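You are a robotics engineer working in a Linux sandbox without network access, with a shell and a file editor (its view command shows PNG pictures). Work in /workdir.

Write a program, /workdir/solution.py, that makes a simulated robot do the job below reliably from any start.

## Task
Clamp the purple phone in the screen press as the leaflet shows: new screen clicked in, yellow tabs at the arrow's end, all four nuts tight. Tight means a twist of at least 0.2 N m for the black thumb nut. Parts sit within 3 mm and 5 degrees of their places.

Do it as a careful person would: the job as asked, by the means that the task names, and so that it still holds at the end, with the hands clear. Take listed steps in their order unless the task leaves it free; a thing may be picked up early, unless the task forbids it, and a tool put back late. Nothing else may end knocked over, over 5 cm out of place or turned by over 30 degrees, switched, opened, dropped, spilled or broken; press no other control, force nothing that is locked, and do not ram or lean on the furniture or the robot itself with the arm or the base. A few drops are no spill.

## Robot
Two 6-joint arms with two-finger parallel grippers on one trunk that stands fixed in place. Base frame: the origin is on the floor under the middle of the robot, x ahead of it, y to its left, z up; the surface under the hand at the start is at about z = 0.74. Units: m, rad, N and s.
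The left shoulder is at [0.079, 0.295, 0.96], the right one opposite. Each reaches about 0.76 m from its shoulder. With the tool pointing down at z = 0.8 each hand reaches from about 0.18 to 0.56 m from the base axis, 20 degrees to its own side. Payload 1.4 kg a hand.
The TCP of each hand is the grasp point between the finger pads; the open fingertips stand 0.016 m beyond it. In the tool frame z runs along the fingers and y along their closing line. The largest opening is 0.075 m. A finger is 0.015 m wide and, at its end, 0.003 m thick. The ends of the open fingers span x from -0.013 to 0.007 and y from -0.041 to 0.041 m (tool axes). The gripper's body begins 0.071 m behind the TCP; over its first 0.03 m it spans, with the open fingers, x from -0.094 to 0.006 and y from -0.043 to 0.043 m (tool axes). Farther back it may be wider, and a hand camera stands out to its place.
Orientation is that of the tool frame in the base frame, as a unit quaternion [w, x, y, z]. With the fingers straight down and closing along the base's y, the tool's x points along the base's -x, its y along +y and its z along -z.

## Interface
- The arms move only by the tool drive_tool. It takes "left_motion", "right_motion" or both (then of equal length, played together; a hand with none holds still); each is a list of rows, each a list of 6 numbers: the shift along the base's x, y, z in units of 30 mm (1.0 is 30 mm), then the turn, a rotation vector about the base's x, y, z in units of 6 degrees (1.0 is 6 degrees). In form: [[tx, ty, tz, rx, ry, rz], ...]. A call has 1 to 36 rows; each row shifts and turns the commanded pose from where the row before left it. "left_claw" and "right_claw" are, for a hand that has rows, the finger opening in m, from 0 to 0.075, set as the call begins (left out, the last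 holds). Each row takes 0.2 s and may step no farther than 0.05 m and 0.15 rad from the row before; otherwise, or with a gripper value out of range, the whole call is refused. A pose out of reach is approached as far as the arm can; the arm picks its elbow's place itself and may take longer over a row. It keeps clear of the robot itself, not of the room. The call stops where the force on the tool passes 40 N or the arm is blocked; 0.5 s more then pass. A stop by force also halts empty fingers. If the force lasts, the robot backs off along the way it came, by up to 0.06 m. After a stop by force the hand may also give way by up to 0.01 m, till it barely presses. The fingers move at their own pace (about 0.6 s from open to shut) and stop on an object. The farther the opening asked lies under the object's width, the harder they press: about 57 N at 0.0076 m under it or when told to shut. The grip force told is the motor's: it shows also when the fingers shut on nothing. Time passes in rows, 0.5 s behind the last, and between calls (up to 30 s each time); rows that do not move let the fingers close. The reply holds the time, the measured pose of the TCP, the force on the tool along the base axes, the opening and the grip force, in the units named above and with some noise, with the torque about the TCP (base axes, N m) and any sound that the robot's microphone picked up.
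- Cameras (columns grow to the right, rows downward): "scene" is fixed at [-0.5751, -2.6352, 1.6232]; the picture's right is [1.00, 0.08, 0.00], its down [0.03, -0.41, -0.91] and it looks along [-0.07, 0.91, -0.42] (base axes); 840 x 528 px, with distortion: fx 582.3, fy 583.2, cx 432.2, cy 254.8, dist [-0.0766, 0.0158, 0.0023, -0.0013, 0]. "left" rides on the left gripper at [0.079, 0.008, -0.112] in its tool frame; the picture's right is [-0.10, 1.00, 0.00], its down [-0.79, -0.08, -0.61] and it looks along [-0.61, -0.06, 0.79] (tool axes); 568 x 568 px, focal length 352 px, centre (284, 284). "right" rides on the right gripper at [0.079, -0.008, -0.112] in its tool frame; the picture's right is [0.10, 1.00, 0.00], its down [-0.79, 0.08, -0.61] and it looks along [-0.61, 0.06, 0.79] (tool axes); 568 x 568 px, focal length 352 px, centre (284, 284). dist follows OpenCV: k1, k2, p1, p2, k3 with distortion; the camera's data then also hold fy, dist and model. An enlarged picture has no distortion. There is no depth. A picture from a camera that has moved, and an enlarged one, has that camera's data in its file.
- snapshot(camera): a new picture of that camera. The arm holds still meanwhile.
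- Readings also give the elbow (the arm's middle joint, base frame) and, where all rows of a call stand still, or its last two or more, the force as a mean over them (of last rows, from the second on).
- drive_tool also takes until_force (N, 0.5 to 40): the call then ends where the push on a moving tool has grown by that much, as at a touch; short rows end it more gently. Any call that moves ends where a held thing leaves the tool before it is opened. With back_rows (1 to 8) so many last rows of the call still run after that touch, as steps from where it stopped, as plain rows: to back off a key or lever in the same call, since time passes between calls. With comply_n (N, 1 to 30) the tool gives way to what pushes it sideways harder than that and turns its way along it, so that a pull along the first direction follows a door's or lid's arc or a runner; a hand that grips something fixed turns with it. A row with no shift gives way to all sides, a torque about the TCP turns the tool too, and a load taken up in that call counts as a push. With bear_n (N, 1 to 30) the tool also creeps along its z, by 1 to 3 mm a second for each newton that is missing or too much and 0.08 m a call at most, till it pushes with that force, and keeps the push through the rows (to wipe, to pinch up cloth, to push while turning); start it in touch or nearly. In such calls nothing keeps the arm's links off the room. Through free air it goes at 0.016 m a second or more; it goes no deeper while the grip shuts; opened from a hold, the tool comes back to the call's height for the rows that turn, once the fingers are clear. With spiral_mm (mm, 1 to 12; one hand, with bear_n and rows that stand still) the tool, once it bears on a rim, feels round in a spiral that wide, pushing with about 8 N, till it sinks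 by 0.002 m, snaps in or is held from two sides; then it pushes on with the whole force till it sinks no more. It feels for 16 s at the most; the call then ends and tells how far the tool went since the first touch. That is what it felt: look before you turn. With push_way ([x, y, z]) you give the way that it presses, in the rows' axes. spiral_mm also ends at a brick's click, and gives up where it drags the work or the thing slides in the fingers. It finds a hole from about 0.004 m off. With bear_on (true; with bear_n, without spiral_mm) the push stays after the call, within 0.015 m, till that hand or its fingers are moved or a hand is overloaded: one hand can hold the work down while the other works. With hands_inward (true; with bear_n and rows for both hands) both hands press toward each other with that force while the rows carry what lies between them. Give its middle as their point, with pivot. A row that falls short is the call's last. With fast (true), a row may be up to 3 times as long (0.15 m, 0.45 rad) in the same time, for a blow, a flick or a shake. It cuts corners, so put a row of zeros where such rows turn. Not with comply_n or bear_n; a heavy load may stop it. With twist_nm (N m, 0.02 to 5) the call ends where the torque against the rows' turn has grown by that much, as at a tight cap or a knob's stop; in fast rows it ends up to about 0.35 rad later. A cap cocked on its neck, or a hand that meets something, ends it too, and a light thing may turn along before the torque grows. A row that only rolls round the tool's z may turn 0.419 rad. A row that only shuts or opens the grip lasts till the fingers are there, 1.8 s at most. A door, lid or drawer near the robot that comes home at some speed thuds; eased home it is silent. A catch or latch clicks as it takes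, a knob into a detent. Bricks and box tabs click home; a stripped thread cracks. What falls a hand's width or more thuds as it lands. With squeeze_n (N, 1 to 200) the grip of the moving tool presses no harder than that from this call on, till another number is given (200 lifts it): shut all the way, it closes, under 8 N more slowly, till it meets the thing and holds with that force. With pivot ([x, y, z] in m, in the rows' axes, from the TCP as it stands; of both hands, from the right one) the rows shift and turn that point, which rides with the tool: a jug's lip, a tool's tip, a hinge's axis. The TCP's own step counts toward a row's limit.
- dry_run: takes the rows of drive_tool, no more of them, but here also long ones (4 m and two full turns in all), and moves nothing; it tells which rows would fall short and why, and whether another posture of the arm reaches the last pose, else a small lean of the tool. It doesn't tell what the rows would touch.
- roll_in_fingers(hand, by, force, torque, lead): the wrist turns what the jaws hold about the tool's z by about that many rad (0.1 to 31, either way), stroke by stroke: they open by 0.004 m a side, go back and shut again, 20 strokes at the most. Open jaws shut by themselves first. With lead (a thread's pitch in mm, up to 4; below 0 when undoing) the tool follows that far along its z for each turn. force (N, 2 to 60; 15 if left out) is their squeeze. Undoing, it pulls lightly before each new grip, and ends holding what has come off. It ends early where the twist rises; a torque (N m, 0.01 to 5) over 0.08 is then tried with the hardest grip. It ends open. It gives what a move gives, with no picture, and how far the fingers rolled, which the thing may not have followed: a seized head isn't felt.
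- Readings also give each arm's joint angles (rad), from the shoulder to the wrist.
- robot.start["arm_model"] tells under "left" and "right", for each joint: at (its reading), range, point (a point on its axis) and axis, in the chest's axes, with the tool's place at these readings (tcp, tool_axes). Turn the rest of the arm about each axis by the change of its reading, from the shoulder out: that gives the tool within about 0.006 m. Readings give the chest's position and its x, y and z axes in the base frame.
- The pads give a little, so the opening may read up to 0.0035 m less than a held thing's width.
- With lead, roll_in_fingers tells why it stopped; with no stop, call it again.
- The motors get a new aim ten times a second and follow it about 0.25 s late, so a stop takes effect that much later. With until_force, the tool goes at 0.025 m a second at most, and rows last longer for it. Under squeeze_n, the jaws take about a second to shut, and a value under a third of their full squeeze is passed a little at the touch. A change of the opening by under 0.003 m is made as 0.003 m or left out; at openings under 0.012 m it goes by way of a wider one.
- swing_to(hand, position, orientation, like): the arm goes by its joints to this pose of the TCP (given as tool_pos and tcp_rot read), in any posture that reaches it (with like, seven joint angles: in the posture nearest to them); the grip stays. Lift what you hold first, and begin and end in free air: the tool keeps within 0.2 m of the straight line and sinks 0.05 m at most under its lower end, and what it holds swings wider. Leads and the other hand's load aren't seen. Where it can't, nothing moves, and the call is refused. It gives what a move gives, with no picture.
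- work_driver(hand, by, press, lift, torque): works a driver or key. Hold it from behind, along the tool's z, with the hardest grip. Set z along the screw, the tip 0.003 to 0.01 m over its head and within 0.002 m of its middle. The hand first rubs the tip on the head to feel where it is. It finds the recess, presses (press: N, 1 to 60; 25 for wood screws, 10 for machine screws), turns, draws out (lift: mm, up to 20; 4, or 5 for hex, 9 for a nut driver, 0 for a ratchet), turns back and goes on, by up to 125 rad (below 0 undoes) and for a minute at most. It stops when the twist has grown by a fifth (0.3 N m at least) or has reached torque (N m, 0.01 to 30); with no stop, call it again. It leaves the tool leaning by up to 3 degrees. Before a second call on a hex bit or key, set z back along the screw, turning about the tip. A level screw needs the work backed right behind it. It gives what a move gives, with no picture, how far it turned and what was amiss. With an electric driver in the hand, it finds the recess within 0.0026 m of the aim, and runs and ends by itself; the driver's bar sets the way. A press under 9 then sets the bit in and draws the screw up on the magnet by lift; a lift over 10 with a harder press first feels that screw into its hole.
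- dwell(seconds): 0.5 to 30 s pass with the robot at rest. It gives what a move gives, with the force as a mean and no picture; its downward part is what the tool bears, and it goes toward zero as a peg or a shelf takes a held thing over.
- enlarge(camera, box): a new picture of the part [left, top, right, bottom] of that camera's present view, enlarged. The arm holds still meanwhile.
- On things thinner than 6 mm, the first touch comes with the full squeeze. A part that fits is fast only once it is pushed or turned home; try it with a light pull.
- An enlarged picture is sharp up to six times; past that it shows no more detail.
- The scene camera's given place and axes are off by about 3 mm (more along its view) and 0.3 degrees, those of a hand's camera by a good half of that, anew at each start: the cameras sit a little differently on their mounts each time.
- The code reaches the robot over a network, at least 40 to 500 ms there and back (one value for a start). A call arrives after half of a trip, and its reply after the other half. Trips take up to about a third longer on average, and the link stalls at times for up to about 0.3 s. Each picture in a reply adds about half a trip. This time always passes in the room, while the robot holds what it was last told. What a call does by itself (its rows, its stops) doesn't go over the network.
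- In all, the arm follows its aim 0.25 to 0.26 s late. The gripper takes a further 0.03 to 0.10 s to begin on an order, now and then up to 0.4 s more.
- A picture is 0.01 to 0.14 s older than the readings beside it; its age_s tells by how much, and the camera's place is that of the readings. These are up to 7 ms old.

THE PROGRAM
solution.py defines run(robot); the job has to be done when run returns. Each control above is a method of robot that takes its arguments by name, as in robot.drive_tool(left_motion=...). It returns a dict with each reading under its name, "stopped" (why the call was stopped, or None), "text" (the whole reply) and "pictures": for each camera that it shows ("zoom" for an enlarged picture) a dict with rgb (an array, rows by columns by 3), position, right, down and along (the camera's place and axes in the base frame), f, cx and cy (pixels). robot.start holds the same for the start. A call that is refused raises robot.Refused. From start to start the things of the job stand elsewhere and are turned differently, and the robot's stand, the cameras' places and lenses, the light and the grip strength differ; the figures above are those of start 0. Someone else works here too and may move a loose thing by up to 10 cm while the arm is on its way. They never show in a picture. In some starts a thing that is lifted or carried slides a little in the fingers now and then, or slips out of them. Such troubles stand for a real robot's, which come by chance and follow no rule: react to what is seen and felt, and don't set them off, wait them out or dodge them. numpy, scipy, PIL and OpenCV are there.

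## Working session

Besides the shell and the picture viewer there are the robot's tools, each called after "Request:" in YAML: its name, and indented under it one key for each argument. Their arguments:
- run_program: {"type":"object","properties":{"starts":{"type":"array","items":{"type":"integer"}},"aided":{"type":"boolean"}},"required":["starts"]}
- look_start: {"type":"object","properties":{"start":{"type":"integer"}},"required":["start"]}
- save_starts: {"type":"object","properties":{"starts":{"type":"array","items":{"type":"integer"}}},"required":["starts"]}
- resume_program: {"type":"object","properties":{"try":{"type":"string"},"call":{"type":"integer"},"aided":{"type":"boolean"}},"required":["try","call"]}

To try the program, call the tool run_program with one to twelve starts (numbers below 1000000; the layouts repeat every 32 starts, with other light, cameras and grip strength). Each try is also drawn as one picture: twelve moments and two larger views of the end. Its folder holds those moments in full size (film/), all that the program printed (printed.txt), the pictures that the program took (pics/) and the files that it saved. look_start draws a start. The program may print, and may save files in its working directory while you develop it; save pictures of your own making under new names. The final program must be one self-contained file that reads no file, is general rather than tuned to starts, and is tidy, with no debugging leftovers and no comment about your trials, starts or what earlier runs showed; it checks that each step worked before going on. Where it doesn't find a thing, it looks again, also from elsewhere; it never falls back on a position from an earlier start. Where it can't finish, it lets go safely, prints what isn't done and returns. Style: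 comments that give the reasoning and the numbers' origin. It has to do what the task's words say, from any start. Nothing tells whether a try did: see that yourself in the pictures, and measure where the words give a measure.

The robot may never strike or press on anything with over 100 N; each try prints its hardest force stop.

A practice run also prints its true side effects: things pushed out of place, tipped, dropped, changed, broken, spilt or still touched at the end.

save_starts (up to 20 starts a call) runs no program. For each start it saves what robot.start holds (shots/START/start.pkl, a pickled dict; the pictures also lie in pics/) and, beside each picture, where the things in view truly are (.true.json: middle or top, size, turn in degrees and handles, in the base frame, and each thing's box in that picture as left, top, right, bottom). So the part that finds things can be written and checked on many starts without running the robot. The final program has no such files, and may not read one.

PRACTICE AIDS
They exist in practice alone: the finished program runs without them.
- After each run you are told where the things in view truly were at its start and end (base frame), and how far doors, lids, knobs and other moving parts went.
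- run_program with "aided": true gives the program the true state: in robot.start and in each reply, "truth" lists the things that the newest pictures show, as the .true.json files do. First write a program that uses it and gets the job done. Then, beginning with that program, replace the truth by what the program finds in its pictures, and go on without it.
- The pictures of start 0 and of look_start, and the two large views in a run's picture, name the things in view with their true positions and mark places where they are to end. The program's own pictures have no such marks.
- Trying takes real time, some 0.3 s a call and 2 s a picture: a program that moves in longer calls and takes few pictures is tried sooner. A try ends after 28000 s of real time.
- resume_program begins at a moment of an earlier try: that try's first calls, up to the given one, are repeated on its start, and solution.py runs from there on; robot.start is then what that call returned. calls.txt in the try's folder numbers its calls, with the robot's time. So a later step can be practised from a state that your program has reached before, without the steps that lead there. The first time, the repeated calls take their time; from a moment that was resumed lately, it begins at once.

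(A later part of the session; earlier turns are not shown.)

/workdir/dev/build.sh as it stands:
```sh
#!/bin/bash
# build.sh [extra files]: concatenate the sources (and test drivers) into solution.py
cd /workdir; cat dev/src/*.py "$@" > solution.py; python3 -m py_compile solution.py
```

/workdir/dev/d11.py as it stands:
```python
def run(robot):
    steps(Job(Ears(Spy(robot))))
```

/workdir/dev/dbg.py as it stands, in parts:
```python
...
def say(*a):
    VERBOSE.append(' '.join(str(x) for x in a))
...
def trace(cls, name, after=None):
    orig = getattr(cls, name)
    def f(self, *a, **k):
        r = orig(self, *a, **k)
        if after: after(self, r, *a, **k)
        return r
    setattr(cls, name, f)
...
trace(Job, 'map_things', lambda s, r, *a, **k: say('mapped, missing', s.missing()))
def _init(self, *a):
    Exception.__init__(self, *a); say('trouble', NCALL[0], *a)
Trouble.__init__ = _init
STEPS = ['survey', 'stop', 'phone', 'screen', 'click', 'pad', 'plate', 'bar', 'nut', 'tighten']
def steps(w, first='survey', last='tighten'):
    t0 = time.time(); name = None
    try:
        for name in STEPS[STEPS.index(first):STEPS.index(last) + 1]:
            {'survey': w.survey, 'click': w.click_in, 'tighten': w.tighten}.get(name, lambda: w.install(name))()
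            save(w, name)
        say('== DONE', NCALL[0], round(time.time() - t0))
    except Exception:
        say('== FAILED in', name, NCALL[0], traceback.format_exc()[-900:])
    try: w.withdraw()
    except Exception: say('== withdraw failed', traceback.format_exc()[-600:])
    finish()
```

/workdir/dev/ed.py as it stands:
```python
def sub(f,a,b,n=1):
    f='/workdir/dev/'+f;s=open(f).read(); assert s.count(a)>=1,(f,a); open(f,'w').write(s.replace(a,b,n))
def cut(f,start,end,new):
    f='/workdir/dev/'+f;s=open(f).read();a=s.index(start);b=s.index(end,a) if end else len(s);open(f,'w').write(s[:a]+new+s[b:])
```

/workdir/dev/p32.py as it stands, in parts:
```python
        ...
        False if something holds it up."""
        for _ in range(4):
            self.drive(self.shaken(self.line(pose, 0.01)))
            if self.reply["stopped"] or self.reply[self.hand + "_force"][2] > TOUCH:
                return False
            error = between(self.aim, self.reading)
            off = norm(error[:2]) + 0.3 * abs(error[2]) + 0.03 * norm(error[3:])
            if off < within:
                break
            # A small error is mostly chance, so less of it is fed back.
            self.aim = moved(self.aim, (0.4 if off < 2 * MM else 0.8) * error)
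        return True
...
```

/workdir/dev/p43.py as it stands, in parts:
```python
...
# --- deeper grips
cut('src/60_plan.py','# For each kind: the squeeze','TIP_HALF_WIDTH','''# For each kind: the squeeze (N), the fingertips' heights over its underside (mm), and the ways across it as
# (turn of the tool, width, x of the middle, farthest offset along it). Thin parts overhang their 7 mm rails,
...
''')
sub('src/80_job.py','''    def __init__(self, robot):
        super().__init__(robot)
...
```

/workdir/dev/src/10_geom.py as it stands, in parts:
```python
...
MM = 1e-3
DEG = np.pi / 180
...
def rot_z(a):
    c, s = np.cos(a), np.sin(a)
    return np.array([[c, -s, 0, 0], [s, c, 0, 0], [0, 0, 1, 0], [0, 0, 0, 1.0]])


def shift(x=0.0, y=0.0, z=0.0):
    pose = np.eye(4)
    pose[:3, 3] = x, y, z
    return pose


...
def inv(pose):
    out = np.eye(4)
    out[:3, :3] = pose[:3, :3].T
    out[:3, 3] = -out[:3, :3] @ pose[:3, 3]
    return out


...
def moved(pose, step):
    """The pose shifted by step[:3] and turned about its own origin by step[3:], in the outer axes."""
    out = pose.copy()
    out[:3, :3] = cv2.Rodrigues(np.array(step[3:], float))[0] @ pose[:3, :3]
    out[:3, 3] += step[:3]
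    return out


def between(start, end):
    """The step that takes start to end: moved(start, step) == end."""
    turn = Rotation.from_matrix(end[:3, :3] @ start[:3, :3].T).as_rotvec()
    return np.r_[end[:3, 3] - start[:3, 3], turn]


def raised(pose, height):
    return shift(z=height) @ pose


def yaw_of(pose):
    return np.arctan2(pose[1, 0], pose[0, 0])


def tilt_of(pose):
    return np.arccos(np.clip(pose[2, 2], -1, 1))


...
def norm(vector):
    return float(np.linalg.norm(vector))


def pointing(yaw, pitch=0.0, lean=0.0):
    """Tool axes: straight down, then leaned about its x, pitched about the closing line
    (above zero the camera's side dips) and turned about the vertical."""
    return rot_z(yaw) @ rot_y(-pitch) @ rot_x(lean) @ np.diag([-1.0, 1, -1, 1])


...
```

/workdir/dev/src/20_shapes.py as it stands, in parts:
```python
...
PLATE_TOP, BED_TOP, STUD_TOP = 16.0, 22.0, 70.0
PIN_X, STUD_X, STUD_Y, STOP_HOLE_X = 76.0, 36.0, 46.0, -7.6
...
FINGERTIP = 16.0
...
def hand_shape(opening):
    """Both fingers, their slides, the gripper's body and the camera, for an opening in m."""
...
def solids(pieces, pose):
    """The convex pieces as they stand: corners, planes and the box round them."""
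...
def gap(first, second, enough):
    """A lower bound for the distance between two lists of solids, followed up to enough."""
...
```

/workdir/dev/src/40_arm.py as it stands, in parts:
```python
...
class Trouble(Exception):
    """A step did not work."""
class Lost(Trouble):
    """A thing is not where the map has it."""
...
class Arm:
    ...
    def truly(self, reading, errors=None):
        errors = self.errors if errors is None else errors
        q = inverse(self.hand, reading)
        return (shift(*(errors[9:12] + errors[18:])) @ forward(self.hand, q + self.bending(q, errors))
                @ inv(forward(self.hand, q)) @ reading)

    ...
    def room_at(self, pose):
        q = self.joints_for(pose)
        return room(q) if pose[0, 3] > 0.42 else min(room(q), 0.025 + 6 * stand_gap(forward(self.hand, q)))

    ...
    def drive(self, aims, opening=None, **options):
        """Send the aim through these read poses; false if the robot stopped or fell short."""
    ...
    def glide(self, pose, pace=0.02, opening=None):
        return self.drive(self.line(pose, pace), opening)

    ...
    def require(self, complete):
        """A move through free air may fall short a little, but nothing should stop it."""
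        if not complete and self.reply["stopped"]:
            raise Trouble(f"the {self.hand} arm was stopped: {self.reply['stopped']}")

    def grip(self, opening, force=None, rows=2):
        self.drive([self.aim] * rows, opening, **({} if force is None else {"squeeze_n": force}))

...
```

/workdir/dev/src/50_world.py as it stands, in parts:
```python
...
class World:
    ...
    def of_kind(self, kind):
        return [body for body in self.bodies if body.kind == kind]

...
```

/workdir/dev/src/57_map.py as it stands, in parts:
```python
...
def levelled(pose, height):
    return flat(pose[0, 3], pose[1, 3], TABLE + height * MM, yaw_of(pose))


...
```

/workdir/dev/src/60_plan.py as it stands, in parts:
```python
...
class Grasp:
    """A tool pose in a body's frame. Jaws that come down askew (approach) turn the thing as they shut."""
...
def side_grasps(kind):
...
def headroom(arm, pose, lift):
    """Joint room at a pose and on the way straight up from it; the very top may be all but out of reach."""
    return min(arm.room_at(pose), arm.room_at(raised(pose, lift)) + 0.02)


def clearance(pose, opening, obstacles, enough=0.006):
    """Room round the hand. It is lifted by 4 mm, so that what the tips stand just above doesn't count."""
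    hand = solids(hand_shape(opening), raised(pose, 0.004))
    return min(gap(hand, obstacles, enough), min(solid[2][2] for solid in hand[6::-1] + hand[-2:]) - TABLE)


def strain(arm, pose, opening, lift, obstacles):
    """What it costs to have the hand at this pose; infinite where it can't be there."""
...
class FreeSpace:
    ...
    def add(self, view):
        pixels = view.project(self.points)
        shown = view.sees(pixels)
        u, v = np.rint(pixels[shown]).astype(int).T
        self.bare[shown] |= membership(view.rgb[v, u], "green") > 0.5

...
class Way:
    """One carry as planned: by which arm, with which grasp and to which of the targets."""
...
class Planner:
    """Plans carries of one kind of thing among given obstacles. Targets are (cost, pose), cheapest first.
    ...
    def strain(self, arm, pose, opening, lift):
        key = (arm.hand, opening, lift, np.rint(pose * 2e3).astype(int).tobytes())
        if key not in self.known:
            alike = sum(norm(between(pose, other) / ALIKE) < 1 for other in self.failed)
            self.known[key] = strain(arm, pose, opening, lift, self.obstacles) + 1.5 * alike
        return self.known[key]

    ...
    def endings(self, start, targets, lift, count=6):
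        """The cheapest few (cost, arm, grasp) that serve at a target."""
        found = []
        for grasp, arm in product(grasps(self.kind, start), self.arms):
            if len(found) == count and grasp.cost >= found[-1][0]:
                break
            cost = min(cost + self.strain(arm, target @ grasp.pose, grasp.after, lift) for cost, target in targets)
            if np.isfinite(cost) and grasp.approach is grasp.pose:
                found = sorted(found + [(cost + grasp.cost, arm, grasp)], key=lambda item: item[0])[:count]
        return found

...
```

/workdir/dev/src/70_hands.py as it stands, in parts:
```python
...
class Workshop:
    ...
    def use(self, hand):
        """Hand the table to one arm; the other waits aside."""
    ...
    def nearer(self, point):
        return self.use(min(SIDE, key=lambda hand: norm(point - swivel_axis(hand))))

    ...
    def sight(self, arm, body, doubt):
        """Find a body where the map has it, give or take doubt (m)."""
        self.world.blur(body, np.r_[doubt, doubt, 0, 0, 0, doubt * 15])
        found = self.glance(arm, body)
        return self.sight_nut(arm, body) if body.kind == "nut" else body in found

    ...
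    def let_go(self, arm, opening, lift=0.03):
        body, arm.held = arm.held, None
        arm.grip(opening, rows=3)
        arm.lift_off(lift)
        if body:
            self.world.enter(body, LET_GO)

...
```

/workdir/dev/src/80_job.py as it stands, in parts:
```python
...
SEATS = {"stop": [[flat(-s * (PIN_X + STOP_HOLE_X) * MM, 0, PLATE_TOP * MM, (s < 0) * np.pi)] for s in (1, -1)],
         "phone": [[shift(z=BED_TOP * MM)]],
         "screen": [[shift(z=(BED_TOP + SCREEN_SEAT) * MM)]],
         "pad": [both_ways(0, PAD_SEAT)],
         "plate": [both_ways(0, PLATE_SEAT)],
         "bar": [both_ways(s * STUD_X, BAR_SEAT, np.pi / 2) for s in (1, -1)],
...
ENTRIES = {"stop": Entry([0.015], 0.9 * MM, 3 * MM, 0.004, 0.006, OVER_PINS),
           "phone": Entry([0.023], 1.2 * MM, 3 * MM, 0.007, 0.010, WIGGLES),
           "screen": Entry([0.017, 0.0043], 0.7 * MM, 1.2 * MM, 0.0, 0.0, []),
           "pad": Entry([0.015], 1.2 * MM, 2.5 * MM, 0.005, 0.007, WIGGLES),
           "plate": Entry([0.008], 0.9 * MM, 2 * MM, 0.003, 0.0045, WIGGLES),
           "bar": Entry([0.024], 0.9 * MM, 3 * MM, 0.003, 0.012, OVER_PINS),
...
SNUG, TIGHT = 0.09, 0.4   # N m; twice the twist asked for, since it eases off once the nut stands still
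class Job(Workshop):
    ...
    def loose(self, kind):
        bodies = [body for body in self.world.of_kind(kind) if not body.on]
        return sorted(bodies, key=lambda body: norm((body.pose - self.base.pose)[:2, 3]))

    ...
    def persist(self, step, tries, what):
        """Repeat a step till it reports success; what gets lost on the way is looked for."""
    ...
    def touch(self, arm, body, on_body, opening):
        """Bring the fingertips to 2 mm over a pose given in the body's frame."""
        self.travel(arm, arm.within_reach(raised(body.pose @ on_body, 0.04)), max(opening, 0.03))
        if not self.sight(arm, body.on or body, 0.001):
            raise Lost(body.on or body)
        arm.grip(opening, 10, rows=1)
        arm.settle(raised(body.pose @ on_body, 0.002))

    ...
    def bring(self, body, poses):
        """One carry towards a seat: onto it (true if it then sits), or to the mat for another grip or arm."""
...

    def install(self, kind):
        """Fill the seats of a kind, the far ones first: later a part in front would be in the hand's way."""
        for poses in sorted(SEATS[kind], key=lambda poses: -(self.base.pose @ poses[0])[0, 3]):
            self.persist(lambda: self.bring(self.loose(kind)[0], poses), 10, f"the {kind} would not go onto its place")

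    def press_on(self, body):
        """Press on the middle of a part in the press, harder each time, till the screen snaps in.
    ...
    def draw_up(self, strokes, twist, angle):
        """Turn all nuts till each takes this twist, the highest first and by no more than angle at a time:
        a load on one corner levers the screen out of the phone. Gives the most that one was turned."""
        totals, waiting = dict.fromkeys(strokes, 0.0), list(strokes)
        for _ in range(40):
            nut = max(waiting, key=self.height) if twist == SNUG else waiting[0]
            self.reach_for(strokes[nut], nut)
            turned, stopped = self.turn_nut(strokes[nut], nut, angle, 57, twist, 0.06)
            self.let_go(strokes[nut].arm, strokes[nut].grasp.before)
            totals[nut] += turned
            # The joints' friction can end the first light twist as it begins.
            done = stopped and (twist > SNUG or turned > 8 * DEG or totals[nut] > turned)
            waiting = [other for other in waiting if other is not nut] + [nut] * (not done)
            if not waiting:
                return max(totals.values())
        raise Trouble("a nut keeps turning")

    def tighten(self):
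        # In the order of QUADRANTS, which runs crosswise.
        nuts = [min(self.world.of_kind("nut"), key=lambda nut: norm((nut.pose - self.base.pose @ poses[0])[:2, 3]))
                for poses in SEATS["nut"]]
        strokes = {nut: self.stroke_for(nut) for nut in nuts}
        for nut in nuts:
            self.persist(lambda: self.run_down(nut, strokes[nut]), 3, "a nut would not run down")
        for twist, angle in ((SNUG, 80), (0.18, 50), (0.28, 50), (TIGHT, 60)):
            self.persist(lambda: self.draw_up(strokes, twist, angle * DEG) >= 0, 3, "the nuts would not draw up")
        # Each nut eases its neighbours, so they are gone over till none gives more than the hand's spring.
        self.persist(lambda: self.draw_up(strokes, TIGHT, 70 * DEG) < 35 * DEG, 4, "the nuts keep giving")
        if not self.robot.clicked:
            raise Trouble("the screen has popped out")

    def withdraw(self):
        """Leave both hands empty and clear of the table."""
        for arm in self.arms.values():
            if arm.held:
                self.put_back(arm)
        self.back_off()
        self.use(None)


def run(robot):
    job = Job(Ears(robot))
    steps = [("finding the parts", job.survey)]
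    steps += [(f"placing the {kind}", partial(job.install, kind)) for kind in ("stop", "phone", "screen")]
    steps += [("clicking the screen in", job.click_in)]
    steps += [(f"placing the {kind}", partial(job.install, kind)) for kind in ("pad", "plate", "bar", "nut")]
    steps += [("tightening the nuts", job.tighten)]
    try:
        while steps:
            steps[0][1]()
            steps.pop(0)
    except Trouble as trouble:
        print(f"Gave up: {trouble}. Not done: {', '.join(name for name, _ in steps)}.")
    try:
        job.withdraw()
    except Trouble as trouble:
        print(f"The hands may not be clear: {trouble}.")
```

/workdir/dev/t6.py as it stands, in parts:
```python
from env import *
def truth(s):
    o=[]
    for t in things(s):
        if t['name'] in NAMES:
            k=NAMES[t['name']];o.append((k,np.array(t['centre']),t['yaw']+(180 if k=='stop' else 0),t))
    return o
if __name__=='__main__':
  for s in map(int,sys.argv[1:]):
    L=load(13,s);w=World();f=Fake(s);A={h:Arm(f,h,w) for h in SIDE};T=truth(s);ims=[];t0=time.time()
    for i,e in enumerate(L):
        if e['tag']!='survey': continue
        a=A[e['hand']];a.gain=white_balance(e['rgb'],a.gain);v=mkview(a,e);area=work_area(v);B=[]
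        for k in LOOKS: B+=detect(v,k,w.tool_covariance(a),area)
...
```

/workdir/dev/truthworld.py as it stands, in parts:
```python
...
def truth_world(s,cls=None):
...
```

```bash
cd /workdir; cat runs/042_start30/printed.txt; tail -12 runs/042_start30/v.txt | cut -c1-200
```

```text
1 [565.3 108.3 791. ] [10.6 -4.2  0.1] None
2 [564.2 107.7 791.3] [10.8 -3.4 -0.3] None
3 [562.6 107.3 790.9] [14.2 -3.3 -1.2] None
4 [561.9 106.5 791. ] [17.5 -3.  -4. ] None
5 [557.4 106.7 790.9] [16.4 -3.  -4.1] None
6 [550.1 106.8 791. ] [16.2 -2.9 -5.3] None
  grip right 0.03 -> 0.0296 0.0 F [-5.1 -2.3 -1.9]
  [pic 14 call 35 t 58 calibrate_mount<survey_pictures]
  grip right 0.075 -> 0.0751 0.1 F [-0.6  0.2 -0.2]
  [pic 15 call 37 t 60 calibrate_mount<survey_pictures]
mapped, missing []
searched
== saved survey at call 37
  [pic 16 call 41 t 90 glance<glance]
   tool [-0.3 -1.4 -0.1  0.1 -0.1 -0.1] base:0.73
  settle left [ 0.1 -0.2  0.3  0.  -0.   0.2] F [ 3.8 -0.5 -0.5]
  grip left 0 -> 0.0058 51.3 F [-0.1  0.  -0.6]
  grip left 0.03 -> 0.0296 0.1 F [ 0.7  0.5 -2.3]
```

```bash
cd /workdir/dev; cat > p46.py <<'E'
from ed import *
sub('src/60_plan.py','''            cost = min(cost + self.strain(arm, target @ grasp.pose, grasp.after, lift) for cost, target in targets)
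            if np.isfinite(cost) and grasp.approach is grasp.pose:
                found = sorted(found + [(cost + grasp.cost, arm, grasp)], key=lambda item: item[0])[:count]
''','''            if grasp.approach is grasp.pose:
                cost = min(cost + self.strain(arm, target @ grasp.pose, grasp.after, lift) for cost, target in targets)
                if np.isfinite(cost):
                    found = sorted(found + [(cost + grasp.cost, arm, grasp)], key=lambda item: item[0])[:count]
''')
sub('src/80_job.py','''    def install(self''','''    def seat_cost(self, pose):
        """What the farthest stop or bar would cost to put in, were the base at this pose."""
        obstacles, costs = self.obstacles(self.base) + solids(self.base.pieces, pose), []
        for kind in ("stop", "bar"):
            targets = max(([(0.0, pose @ seat) for seat in poses] for poses in SEATS[kind]), key=lambda t: t[0][1][0, 3])
            endings = Planner(self.arms.values(), kind, obstacles).endings(pose, targets, ENTRIES[kind].heights[0], 1)
            costs.append(endings[0][0] if endings else 20)
        return max(costs)

    def draw_base(self, home):
        """Where the far seats are all but out of reach, take the base by its two near pins and draw it nearer,
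        to 40 mm from home at most. True if there is nothing (more) to gain."""
        base, planner = self.base, self.planner(self.base)
        present, goal, best = self.seat_cost(base.pose), None, Way()
        for angle in np.arange(140, 221, 20) * DEG if present > 7 else ():
            pose = shift(*(home - base.pose)[:2, 3] + 0.04 * np.array([np.cos(angle), np.sin(angle)])) @ base.pose
            if gap(solids(base.pieces, pose), planner.obstacles, 0.003) >= 0.003 and self.seat_cost(pose) < present - 1:
                present, goal = self.seat_cost(pose) + 0.9, pose
        if goal is None:
            return True
        for arm, turn, pitch in product(self.arms.values(), (0, np.pi), np.arange(-20, 41, 10) * DEG):
            tips = (rot_z(np.pi * (base.pose[0, 0] < 0)) @ shift(-PIN_X * MM, 0, (PLATE_TOP + 3) * MM)
                    @ pointing(turn, pitch) @ shift(z=-FINGERTIP * MM))
            cost = abs(pitch) + sum(planner.strain(arm, pose @ tips, 0.06, 0.02) for pose in (base.pose, goal))
            if cost < best.cost:
                best = Way(cost, arm, Grasp(tips, 0.045, 0))
        if not best.arm:
            return True
        arm = self.use(best.arm.hand)
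        self.touch(arm, base, raised(best.grasp.pose, -0.002), best.grasp.before)
        arm.grip(0.0, 57, rows=1)
        if abs(arm.width - best.grasp.width) > 0.004:
            raise Trouble("the fingers missed the pins")
        # The arm's spring takes up about 28 mm before the base slides, at 17 N.
        start, step = arm.tool, (goal - base.pose)[:3, 3]
        for lead in np.arange(0.015, norm(step) + 0.045, 0.004):
            arm.require(arm.glide(shift(*step / norm(step) * lead) @ start, 0.002))
            if step @ (arm.tool - start)[:3, 3] > norm(step) * (norm(step) - 0.002):
                break
        arm.drive([arm.reading])
        base.pose = shift(*(arm.tool - start)[:2, 3]) @ base.pose
        self.let_go(arm, best.grasp.before, 0.06)
        if not self.sight(arm, base, 0.005):
            raise Lost(base)
        return False

    def place_base(self):
        home = self.base.pose
        self.persist(lambda: self.draw_base(home), 4, "the base would not come within reach")

    def install(self''')
sub('src/80_job.py','''    steps = [("finding the parts", job.survey)]''','''    steps = [("finding the parts", job.survey), ("bringing the base within reach", job.place_base)]''')
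sub('src/80_job.py','''            # The joints' friction can end the first light twist as it begins.
            done = stopped and (twist > SNUG or turned > 8 * DEG or totals[nut] > turned)
''','''            # The joints' friction can end a twist as it begins, so that counts only the second time.
            done = stopped and (turned > 6 * DEG or nut in turned_before)
            turned_before.add(nut)
''')
sub('src/80_job.py','''        totals, waiting = dict.fromkeys(strokes, 0.0), list(strokes)''','''        totals, waiting, turned_before = dict.fromkeys(strokes, 0.0), list(strokes), set()''')
cut('src/80_job.py','''        # Each nut eases''','''    def withdraw''','''        for _ in range(4):
            # Each nut eases its neighbours, so they are gone over till none gives more than the hand's spring.
            self.persist(lambda: self.draw_up(strokes, TIGHT, 70 * DEG) < 35 * DEG, 4, "the nuts keep giving")
            self.robot.dwell(seconds=2)
            if self.robot.clicked:
                return
            self.press_on(self.world.of_kind("plate")[0])
        raise Trouble("the screen has popped out")

''')
sub('dbg.py',"STEPS = ['survey', 'stop'","STEPS = ['survey', 'base', 'stop'")
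sub('dbg.py',"{'survey': w.survey,","{'survey': w.survey, 'base': w.place_base,")
sub('dbg.py',"def _init(self","trace(Job, 'seat_cost', lambda s, r, p: say('seat cost', p[:2,3]/MM, round(yaw_of(p)/DEG), round(r,1)))\ndef _init(self")
E
python3 p46.py; ./build.sh; cat > t39.py <<'E'
from truthworld import *
for s in map(int,sys.argv[1:]):
    w=truth_world(s,Job);t=time.time();c=w.seat_cost(w.base.pose);o=f'{s} {c:.1f}'
    if c>5.5:
        P=w.planner(w.base)
        for a in range(140,221,20):
            p=shift(.04*np.cos(a*DEG),.04*np.sin(a*DEG))@w.base.pose
            o+=f' {a}:{w.seat_cost(p):.1f}/{gap(solids(w.base.pieces,p),P.obstacles,.01)/MM:.0f}'
    print(o,round(time.time()-t),end='; ')
E
python3 t39.py $(seq 0 31)
```

```text
0 1.3 0; 1 1.3 0; 2 0.7 0; 3 0.7 0; 4 0.0 0; 5 0.7 0; 6 0.0 0; 7 2.9 0; 8 0.0 0; 9 0.0 0; 10 0.0 0; 11 0.7 0; 12 1.3 0; 13 1.3 0; 14 0.0 0; 15 0.0 0; 16 0.9 0; 17 0.0 0; 18 1.5 0; 19 0.7 0; 20 0.0 0; 21 1.3 0; 22 0.7 0; 23 5.3 0; 24 1.3 0; 25 1.3 0; 26 1.3 0; 27 0.7 0; 28 2.0 0; 29 11.1 140:2.8/6 160:2.8/10 180:2.8/8 200:2.8/10 220:4.1/7 0; 30 20.0 140:20.0/10 160:20.0/7 180:20.0/8 200:20.0/10 220:20.0/6 2; 31 0.0 0; 
```

```bash
cd /workdir/dev; cat > t40.py <<'E'
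from truthworld import *
def describe(g):
    R = g.pose[:3, :3]
    return f'y{np.arctan2(-R[0,1],R[1,1])/DEG:.0f}p{np.arctan2(-R[2,0],-R[2,2])/DEG:.0f}l{np.arcsin(R[2,1])/DEG:.0f}'
w=truth_world(30,Job)
for d,a,th in [(0,180,0),(.03,180,0),(.04,140,0),(.04,160,0),(.04,180,0),(.045,160,0),(.04,160,-10),(.04,160,10),(.04,160,-20),(.04,160,20),(.04,200,-10),(.04,200,-20),(0,0,20),(0,0,-20),(.02,180,20),(.02,180,-20)]:
    pose=shift(d*np.cos(a*DEG),d*np.sin(a*DEG))@w.base.pose@rot_z(th*DEG);o=f'{d} {a} {th}'
    ob=w.obstacles(w.base)+solids(w.base.pieces,pose)
    for kind in('stop','bar'):
        for poses in SEATS[kind]:
            e=Planner(w.arms.values(),kind,ob).endings(pose,[(0,pose@s) for s in poses],ENTRIES[kind].heights[0],1)
            o+=f' {kind}{(pose@poses[0])[0,3]:.2f}:'+(f'{e[0][0]:.1f}{e[0][1].hand[0]}{describe(e[0][2])}' if e else 'X')
    print(o)
E
python3 t40.py
```

```text
0 180 0 stop0.53:0.0ly90p-0l0 stop0.67:X bar0.64:X bar0.56:3.6ly-0p50l0
0.03 180 0 stop0.50:0.0ly90p-0l0 stop0.64:X bar0.61:X bar0.53:0.7ly-0p-10l0
0.04 140 0 stop0.50:0.0ly90p-0l0 stop0.64:X bar0.61:X bar0.53:0.2ly-0p-0l0
0.04 160 0 stop0.49:0.0ly90p-0l0 stop0.63:X bar0.60:11.0ry-3p50l-3 bar0.53:0.0ly-0p-0l0
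0.04 180 0 stop0.49:0.0ly90p-0l0 stop0.63:X bar0.60:9.7ry-3p50l-3 bar0.52:0.2ly-0p-0l0
0.045 160 0 stop0.49:0.0ly90p-0l0 stop0.63:X bar0.59:9.3ly3p50l3 bar0.52:0.0ly-0p-0l0
0.04 160 -10 stop0.50:0.0ly90p-0l0 stop0.63:X bar0.60:4.4ry-0p50l0 bar0.53:0.7ly-0p-10l0
0.04 160 10 stop0.49:0.5ly-90p-0l0 stop0.63:X bar0.60:3.6ly-0p50l0 bar0.53:1.3ly-0p20l0
0.04 160 -20 stop0.50:0.0ly90p-0l0 stop0.62:4.8ry-90p50l0 bar0.60:3.3ry-0p50l0 bar0.53:2.4ly-0p-0l0
0.04 160 20 stop0.50:0.7ly-90p10l0 stop0.63:3.8ly90p50l0 bar0.60:2.7ly-0p40l0 bar0.53:1.3ly-0p20l0
0.04 200 -10 stop0.50:0.0ly90p-0l0 stop0.63:X bar0.60:3.6ry-0p50l0 bar0.53:1.8ly-0p-20l0
0.04 200 -20 stop0.50:0.0ly90p-0l0 stop0.62:3.8ry-90p50l0 bar0.60:3.3ry-0p50l0 bar0.53:2.3ry-0p30l0
0 0 20 stop0.53:1.3ly-90p20l0 stop0.67:X bar0.63:4.6ly-0p50l0 bar0.57:2.0ly-0p30l0
0 0 -20 stop0.54:2.0ly90p-0l0 stop0.66:X bar0.63:4.8ry-0p50l0 bar0.57:3.2ry-0p40l0
0.02 180 20 stop0.51:1.3ly-90p20l0 stop0.65:X bar0.61:3.3ly-0p50l0 bar0.55:2.0ly-0p30l0
0.02 180 -20 stop0.52:0.0ly90p-0l0 stop0.64:X bar0.61:3.3ry-0p50l0 bar0.55:2.7ry-0p40l0
```

```bash
cd /workdir/dev; cat > t41.py <<'E'
from t40 import *
print()
pose=shift(-.04)@w.base.pose;ob=w.obstacles(w.base)+solids(w.base.pieces,pose);T=pose@SEATS['stop'][1][0];print(T[:3,3])
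for g in side_grasps('stop'):
    if g.width>.06 and abs(g.pose[2,1])<.01 and (T@g.pose)[0,2]>0:
        p=T@g.pose;a=w.arms['left']
        print(describe(g),round(a.room_at(p),3),round(headroom(a,p,.015),3),round(clearance(p,g.after,ob)/MM,1),round(clearance(p,g.after,solids(w.base.pieces,pose))/MM,1),[round(gap([s],ob,.02)/MM) for s in solids(hand_shape(g.after),raised(p,.004))])
E
python3 t41.py | tail -9
```

```text
[0.63 0.05 0.76]
y-0p-10l0 -0.704 -0.704 -5.7 -5.7 [4, -6, 8, 12, 4, -6, 8, 12, 20, 20]
y180p10l0 -0.693 -0.693 6.0 6.0 [15, 20, 20, 20, 15, 20, 20, 20, 20, 20]
y-0p-20l0 -0.7 -0.7 -7.0 -7.0 [1, -7, 4, -4, 1, -7, 4, -4, 3, 20]
y180p20l0 -0.37 -0.37 6.0 6.0 [15, 12, 12, 20, 15, 12, 12, 20, 20, 20]
y180p30l0 -0.075 -0.075 4.1 4.1 [14, 4, 4, 16, 14, 4, 4, 16, 20, 20]
y180p40l0 0.194 0.194 -4.2 -4.2 [10, -4, -1, 14, 10, -4, -1, 14, 20, 20]
y180p50l0 0.444 0.444 -8.4 -8.4 [8, -8, -1, 14, 8, -8, -1, 14, 20, 5]
```

```bash
cd /workdir/dev; cat > p47.py <<'E'
from ed import *
cut('src/80_job.py','    def draw_base(self','    def place_base(self','''    def better_place(self, home, pins):
        """A pose of the base, within 42 mm and 22 degrees of home, that brings its far seats within reach.
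        Drawn sideways by its pins, it turns about a point 55 mm beyond its middle, as a flat weight does."""
        base, obstacles = self.base, self.obstacles(self.base)
        least, best = self.seat_cost(base.pose) - 1, None
        for back, turn in product((0, 15, 25, 35, 40) if least > 6 else (), range(-20, 21, 5)):
            pivot = pins @ shift((PIN_X + 55) * MM)
            pose = pivot @ shift(-back * MM) @ rot_z(turn * DEG) @ inv(pivot) @ base.pose
            change = between(home, pose)
            if (norm(change[:2]) < 0.042 and abs(change[5]) < 22 * DEG
                    and gap(solids(base.pieces, pose), obstacles, 0.003) >= 0.003):
                cost = self.seat_cost(pose) + abs(turn) / 20
                if cost < least:
                    least, best = cost, pose
        return best

    def draw_base(self, home):
        """Where the far seats are all but out of reach, take the base by its two near pins and draw it nearer.
        True if there is nothing (more) to gain."""
        base, planner, best = self.base, self.planner(self.base), Way()
        pins = rot_z(np.pi * (base.pose[0, 0] < 0)) @ shift(-PIN_X * MM, 0, (PLATE_TOP + 3) * MM)
        goal = self.better_place(home, base.pose @ pins)
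        for arm, pitch in product(self.arms.values() if goal is not None else (), np.arange(-20, 41, 10) * DEG):
            tips = pins @ pointing(0, pitch) @ shift(z=-FINGERTIP * MM)
            cost = abs(pitch) + sum(planner.strain(arm, pose @ tips, 0.06, 0.02) for pose in (base.pose, goal))
            if cost < best.cost:
                best = Way(cost, arm, Grasp(tips, 0.045, 0))
        if not best.arm:
            return True
        arm = self.use(best.arm.hand)
        self.touch(arm, base, raised(best.grasp.pose, -0.002), best.grasp.before)
        arm.grip(0.0, 57, rows=1)
        if abs(arm.width - best.grasp.width) > 0.004:
            raise Trouble("the fingers missed the pins")
        # The arm's spring takes up about 28 mm before the base slides, at 17 N, so the readings lead the way.
        in_hand, aim = inv(arm.tool) @ base.pose, arm.truly(arm.aim)
        for _ in range(30):
            error = between(arm.tool, goal @ inv(in_hand)) * [1, 1, 0, 0, 0, 1]
            if norm(error[:2]) < 0.003:
                break
            aim = moved(aim, error * min(1, 0.004 / norm(error[:2])))
            arm.require(arm.glide(aim, 0.002))
        arm.drive([arm.reading])
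        base.pose = levelled(arm.tool @ in_hand, 0)
        self.let_go(arm, best.grasp.before, 0.06)
        if not self.sight(arm, base, 0.005):
            raise Lost(base)
        return False

''')
E
python3 p47.py; cat > t39.py <<'E'
from truthworld import *
for s in map(int,sys.argv[1:]):
    w=truth_world(s,Job);t=time.time();b=w.base
    pins = rot_z(np.pi * (b.pose[0, 0] < 0)) @ shift(-PIN_X * MM, 0, (PLATE_TOP + 3) * MM)
    g=w.better_place(b.pose,b.pose@pins)
    print(s,w.seat_cost(b.pose),None if g is None else (between(b.pose,g)/[MM,MM,1,1,1,DEG],w.seat_cost(g)),round(time.time()-t))
    for back in (25,35,40):
        o=''
        for turn in range(-20,21,5):
            pivot = b.pose@pins @ shift((PIN_X + 55) * MM)
            pose = pivot @ shift(-back * MM) @ rot_z(turn * DEG) @ inv(pivot) @ b.pose
            o+=f' {turn}:{w.seat_cost(pose):.1f}/{gap(solids(b.pieces,pose),w.obstacles(b),.02)/MM:.0f}/{norm(between(b.pose,pose)[:2])/MM:.0f}'
        print(back,o)
E
python3 t39.py 29 30
```

```text
29 11.118427316615097 (array([-33.83, -12.48,   0.  ,   0.  ,   0.  ,  15.  ]), 1.3333333333333333) 4
25  -20:4.1/-3/29 -15:4.1/-7/27 -10:4.9/6/26 -5:4.3/18/25 0:4.1/20/25 5:4.1/20/25 10:4.1/17/26 15:3.3/16/27 20:1.3/15/29
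35  -20:2.8/-12/37 -15:2.8/-5/36 -10:2.8/7/35 -5:2.8/14/35 0:2.8/13/35 5:2.8/10/35 10:2.8/7/35 15:1.3/6/36 20:1.3/6/37
40  -20:2.8/-15/41 -15:2.8/-5/41 -10:2.8/6/40 -5:2.8/9/40 0:2.8/8/40 5:2.8/5/40 10:2.6/2/40 15:1.3/1/41 20:1.3/1/41
30 20 (array([-37.91, -16.21,   0.  ,   0.  ,   0.  ,  20.  ]), np.float64(4.1830092187601355)) 12
25  -20:20.0/20/29 -15:20.0/17/27 -10:20.0/18/26 -5:20.0/20/25 0:20.0/20/25 5:20.0/20/25 10:20.0/20/26 15:20.0/20/27 20:20.0/20/29
35  -20:20.0/16/37 -15:20.0/8/36 -10:20.0/8/35 -5:20.0/12/35 0:20.0/12/35 5:20.0/15/35 10:20.0/12/35 15:20.0/14/36 20:5.2/11/37
40  -20:5.8/12/41 -15:20.0/4/41 -10:20.0/3/40 -5:20.0/7/40 0:20.0/7/40 5:20.0/10/40 10:20.0/8/40 15:20.0/9/41 20:4.2/6/41
```

```bash
cd /workdir/dev; python3 - <<'E'
from ed import *
sub('src/80_job.py','within 42 mm and 22 degrees','within 44 mm and 25 degrees')
sub('src/80_job.py','range(-20, 21, 5)):\n            pivot','range(-24, 25, 6)):\n            pivot')
sub('src/80_job.py','< 0.042 and abs(change[5]) < 22 * DEG','< 0.044 and abs(change[5]) < 25 * DEG')
sub('src/80_job.py','+ abs(turn) / 20','+ abs(turn) / 30')
sub('t39.py','range(-20,21,5)','range(-24,25,6)')
E
python3 t39.py 30; cat > t42.py <<'E'
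from truthworld import *
def describe(g):
    R = g.pose[:3, :3]
    return f'p{np.arctan2(-R[2,0],-R[2,2])/DEG:.0f}'+('l' if abs(R[2,1])>.01 else '')+('s' if g.approach is not g.pose else '')
# nuts: plan each loose nut (with stand-up) onto the far stud
for s in (map(int,sys.argv[1:]) if sys.argv[1:] else range(32)):
    w=truth_world(s,Job);o=f'{s:2d}';t0=time.time()
    for k in ('phone','screen','pad','plate','bar','stop'):
        for b in w.world.of_kind(k): w.world.bodies.remove(b)
    for poses,b in zip(sorted(SEATS['nut'],key=lambda p:-(w.base.pose@p[0])[0,3]),w.loose('nut')):
        got=[]
        w.set_down=lambda way,body:(got.append(way),setattr(body,'pose',levelled(way.target,0) if tilt_of(way.target)<30*DEG else way.target))
        w.carry=lambda way,body,*a:(got.append(way),True)[1];w.sits=lambda *a:True
        o+=f' |{b.pose[0,3]:.2f}T{tilt_of(b.pose)/DEG:.0f}:'
        try:
            for _ in range(4):
                if w.bring(b,poses): break
        except Trouble as t: o+='X'+str(t)
        o+='>'.join(f'{g.arm.hand[0]}{g.cost:.0f}' for g in got)
        b.pose=w.base.pose@poses[0]
    print(o,f'{time.time()-t0:.0f}s',flush=True)
E
(timeout 500 python3 t42.py $(seq 0 15) > /tmp/a.txt 2>&1 &) ; timeout 500 python3 t42.py $(seq 16 31) > /tmp/b.txt 2>&1; sleep 30; cat /tmp/a.txt /tmp/b.txt
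```

```text
30 20 (array([-31.73, -20.21,   0.  ,   0.  ,   0.  ,  24.  ]), 3.8333333333333335) 11
25  -24:20.0/20/30 -18:20.0/20/28 -12:20.0/17/26 -6:20.0/20/25 0:20.0/20/25 6:20.0/20/25 12:20.0/20/26 18:20.0/20/28 24:4.9/17/30
35  -24:5.1/20/38 -18:20.0/13/37 -12:20.0/7/36 -6:20.0/11/35 0:20.0/12/35 6:20.0/15/35 12:20.0/12/36 18:20.0/12/37 24:3.8/8/38
40  -24:4.2/15/42 -18:20.0/9/41 -12:20.0/2/40 -6:20.0/6/40 0:20.0/7/40 6:20.0/10/40 12:20.0/8/40 18:5.4/8/41 24:3.8/3/42
 0 |0.36T0:l1 |0.29T0:l0 |0.37T0:l0 |0.28T0:l1 1s
 1 |0.34T0:l2 |0.34T0:l1 |0.38T0:l0 |0.45T0:l2 1s
 2 |0.32T48:l2>l0 |0.35T0:l0 |0.35T0:l0 |0.26T0:l0 1s
 3 |0.36T0:l0 |0.28T0:l0 |0.37T0:l1 |0.50T90:r3>l0 4s
 4 |0.30T0:l0 |0.33T0:l1 |0.32T48:r2>l0 1s
 5 |0.33T0:l0 |0.36T0:l0 |0.27T0:l0 |0.32T29:r1>l0 1s
 6 |0.38T28:l1>l0 |0.29T0:l0 |0.34T0:l0 |0.26T0:l0 1s
 7 |0.32T0:l2 |0.33T0:l2 |0.33T0:r2 |0.52T0:r2 2s
 8 |0.23T0:l1 |0.27T90:l5>l1 |0.36T0:l1 7s
 9 |0.28T0:l0 |0.31T0:l0 |0.31T0:l1 |0.45T0:r1 0s
10 |0.30T0:l0 |0.23T0:l1 |0.23T0:l1 |0.24T0:l1 1s
11 |0.47T0:l0 |0.31T0:l1 |0.36T0:l0 0s
12 |0.42T0:l0 |0.27T0:l0 |0.28T0:l0 |0.39T0:l2 1s
13 |0.42T0:l2 |0.37T0:l1 |0.32T0:l0 |0.44T90:r6>l0 6s
14 |0.39T0:l0 |0.36T0:l0 |0.29T0:l0 |0.45T0:l2 0s
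15 |0.22T0:l2 |0.27T0:l0 |0.21T0:l2 |0.31T0:l2 1s
16 |0.43T0:l1 |0.27T0:l2 |0.41T90:r3>l0 |0.27T0:r1 5s
17 |0.29T0:l0 |0.31T90:l3>l0 |0.28T0:l0 |0.29T0:l0 3s
18 |0.28T0:r1 |0.30T90:r5>l0 |0.35T0:r0 |0.30T0:r0 6s
19 |0.44T0:l1 |0.32T0:l1 |0.33T0:l0 |0.35T0:l0 0s
20 |0.42T0:l0 |0.31T0:l0 |0.28T0:l0 0s
21 |0.44T0:l2 |0.38T0:l0 |0.46T0:l1 |0.43T0:l2 1s
22 |0.29T0:l1 |0.39T0:l1 |0.29T0:l0 |0.37T0:l1 1s
23 |0.59T0:l3 |0.40T0:l2 |0.41T0:r3 |0.55T90:r3>l0 5s
24 |0.29T0:l0 |0.28T0:l0 |0.28T0:l0 |0.42T0:r2 1s
25 |0.43T0:l1 |0.39T0:l1 |0.52T0:l2 |0.32T0:l0 1s
26 |0.38T0:l2 |0.42T0:l2 |0.37T0:l2 |0.51T0:r2 1s
27 |0.28T0:l0 |0.37T0:l0 |0.28T0:l0 |0.43T0:r3 1s
28 |0.48T0:l2 |0.38T0:l2 |0.39T0:l0 |0.30T0:l1 1s
29 |0.55T0:l1 |0.46T0:l2 |0.38T0:l0 |0.46T0:l3 1s
30 |0.45T0:l2 |0.39T0:l3 |0.38T0:l1 |0.53T0:r2 2s
31 |0.31T0:l0 |0.27T0:l0 |0.37T0:l0 |0.42T0:l3 1s
```

```bash
cd /workdir; dev/build.sh dev/dbg.py dev/d11.py
```

```text
(no output)
```

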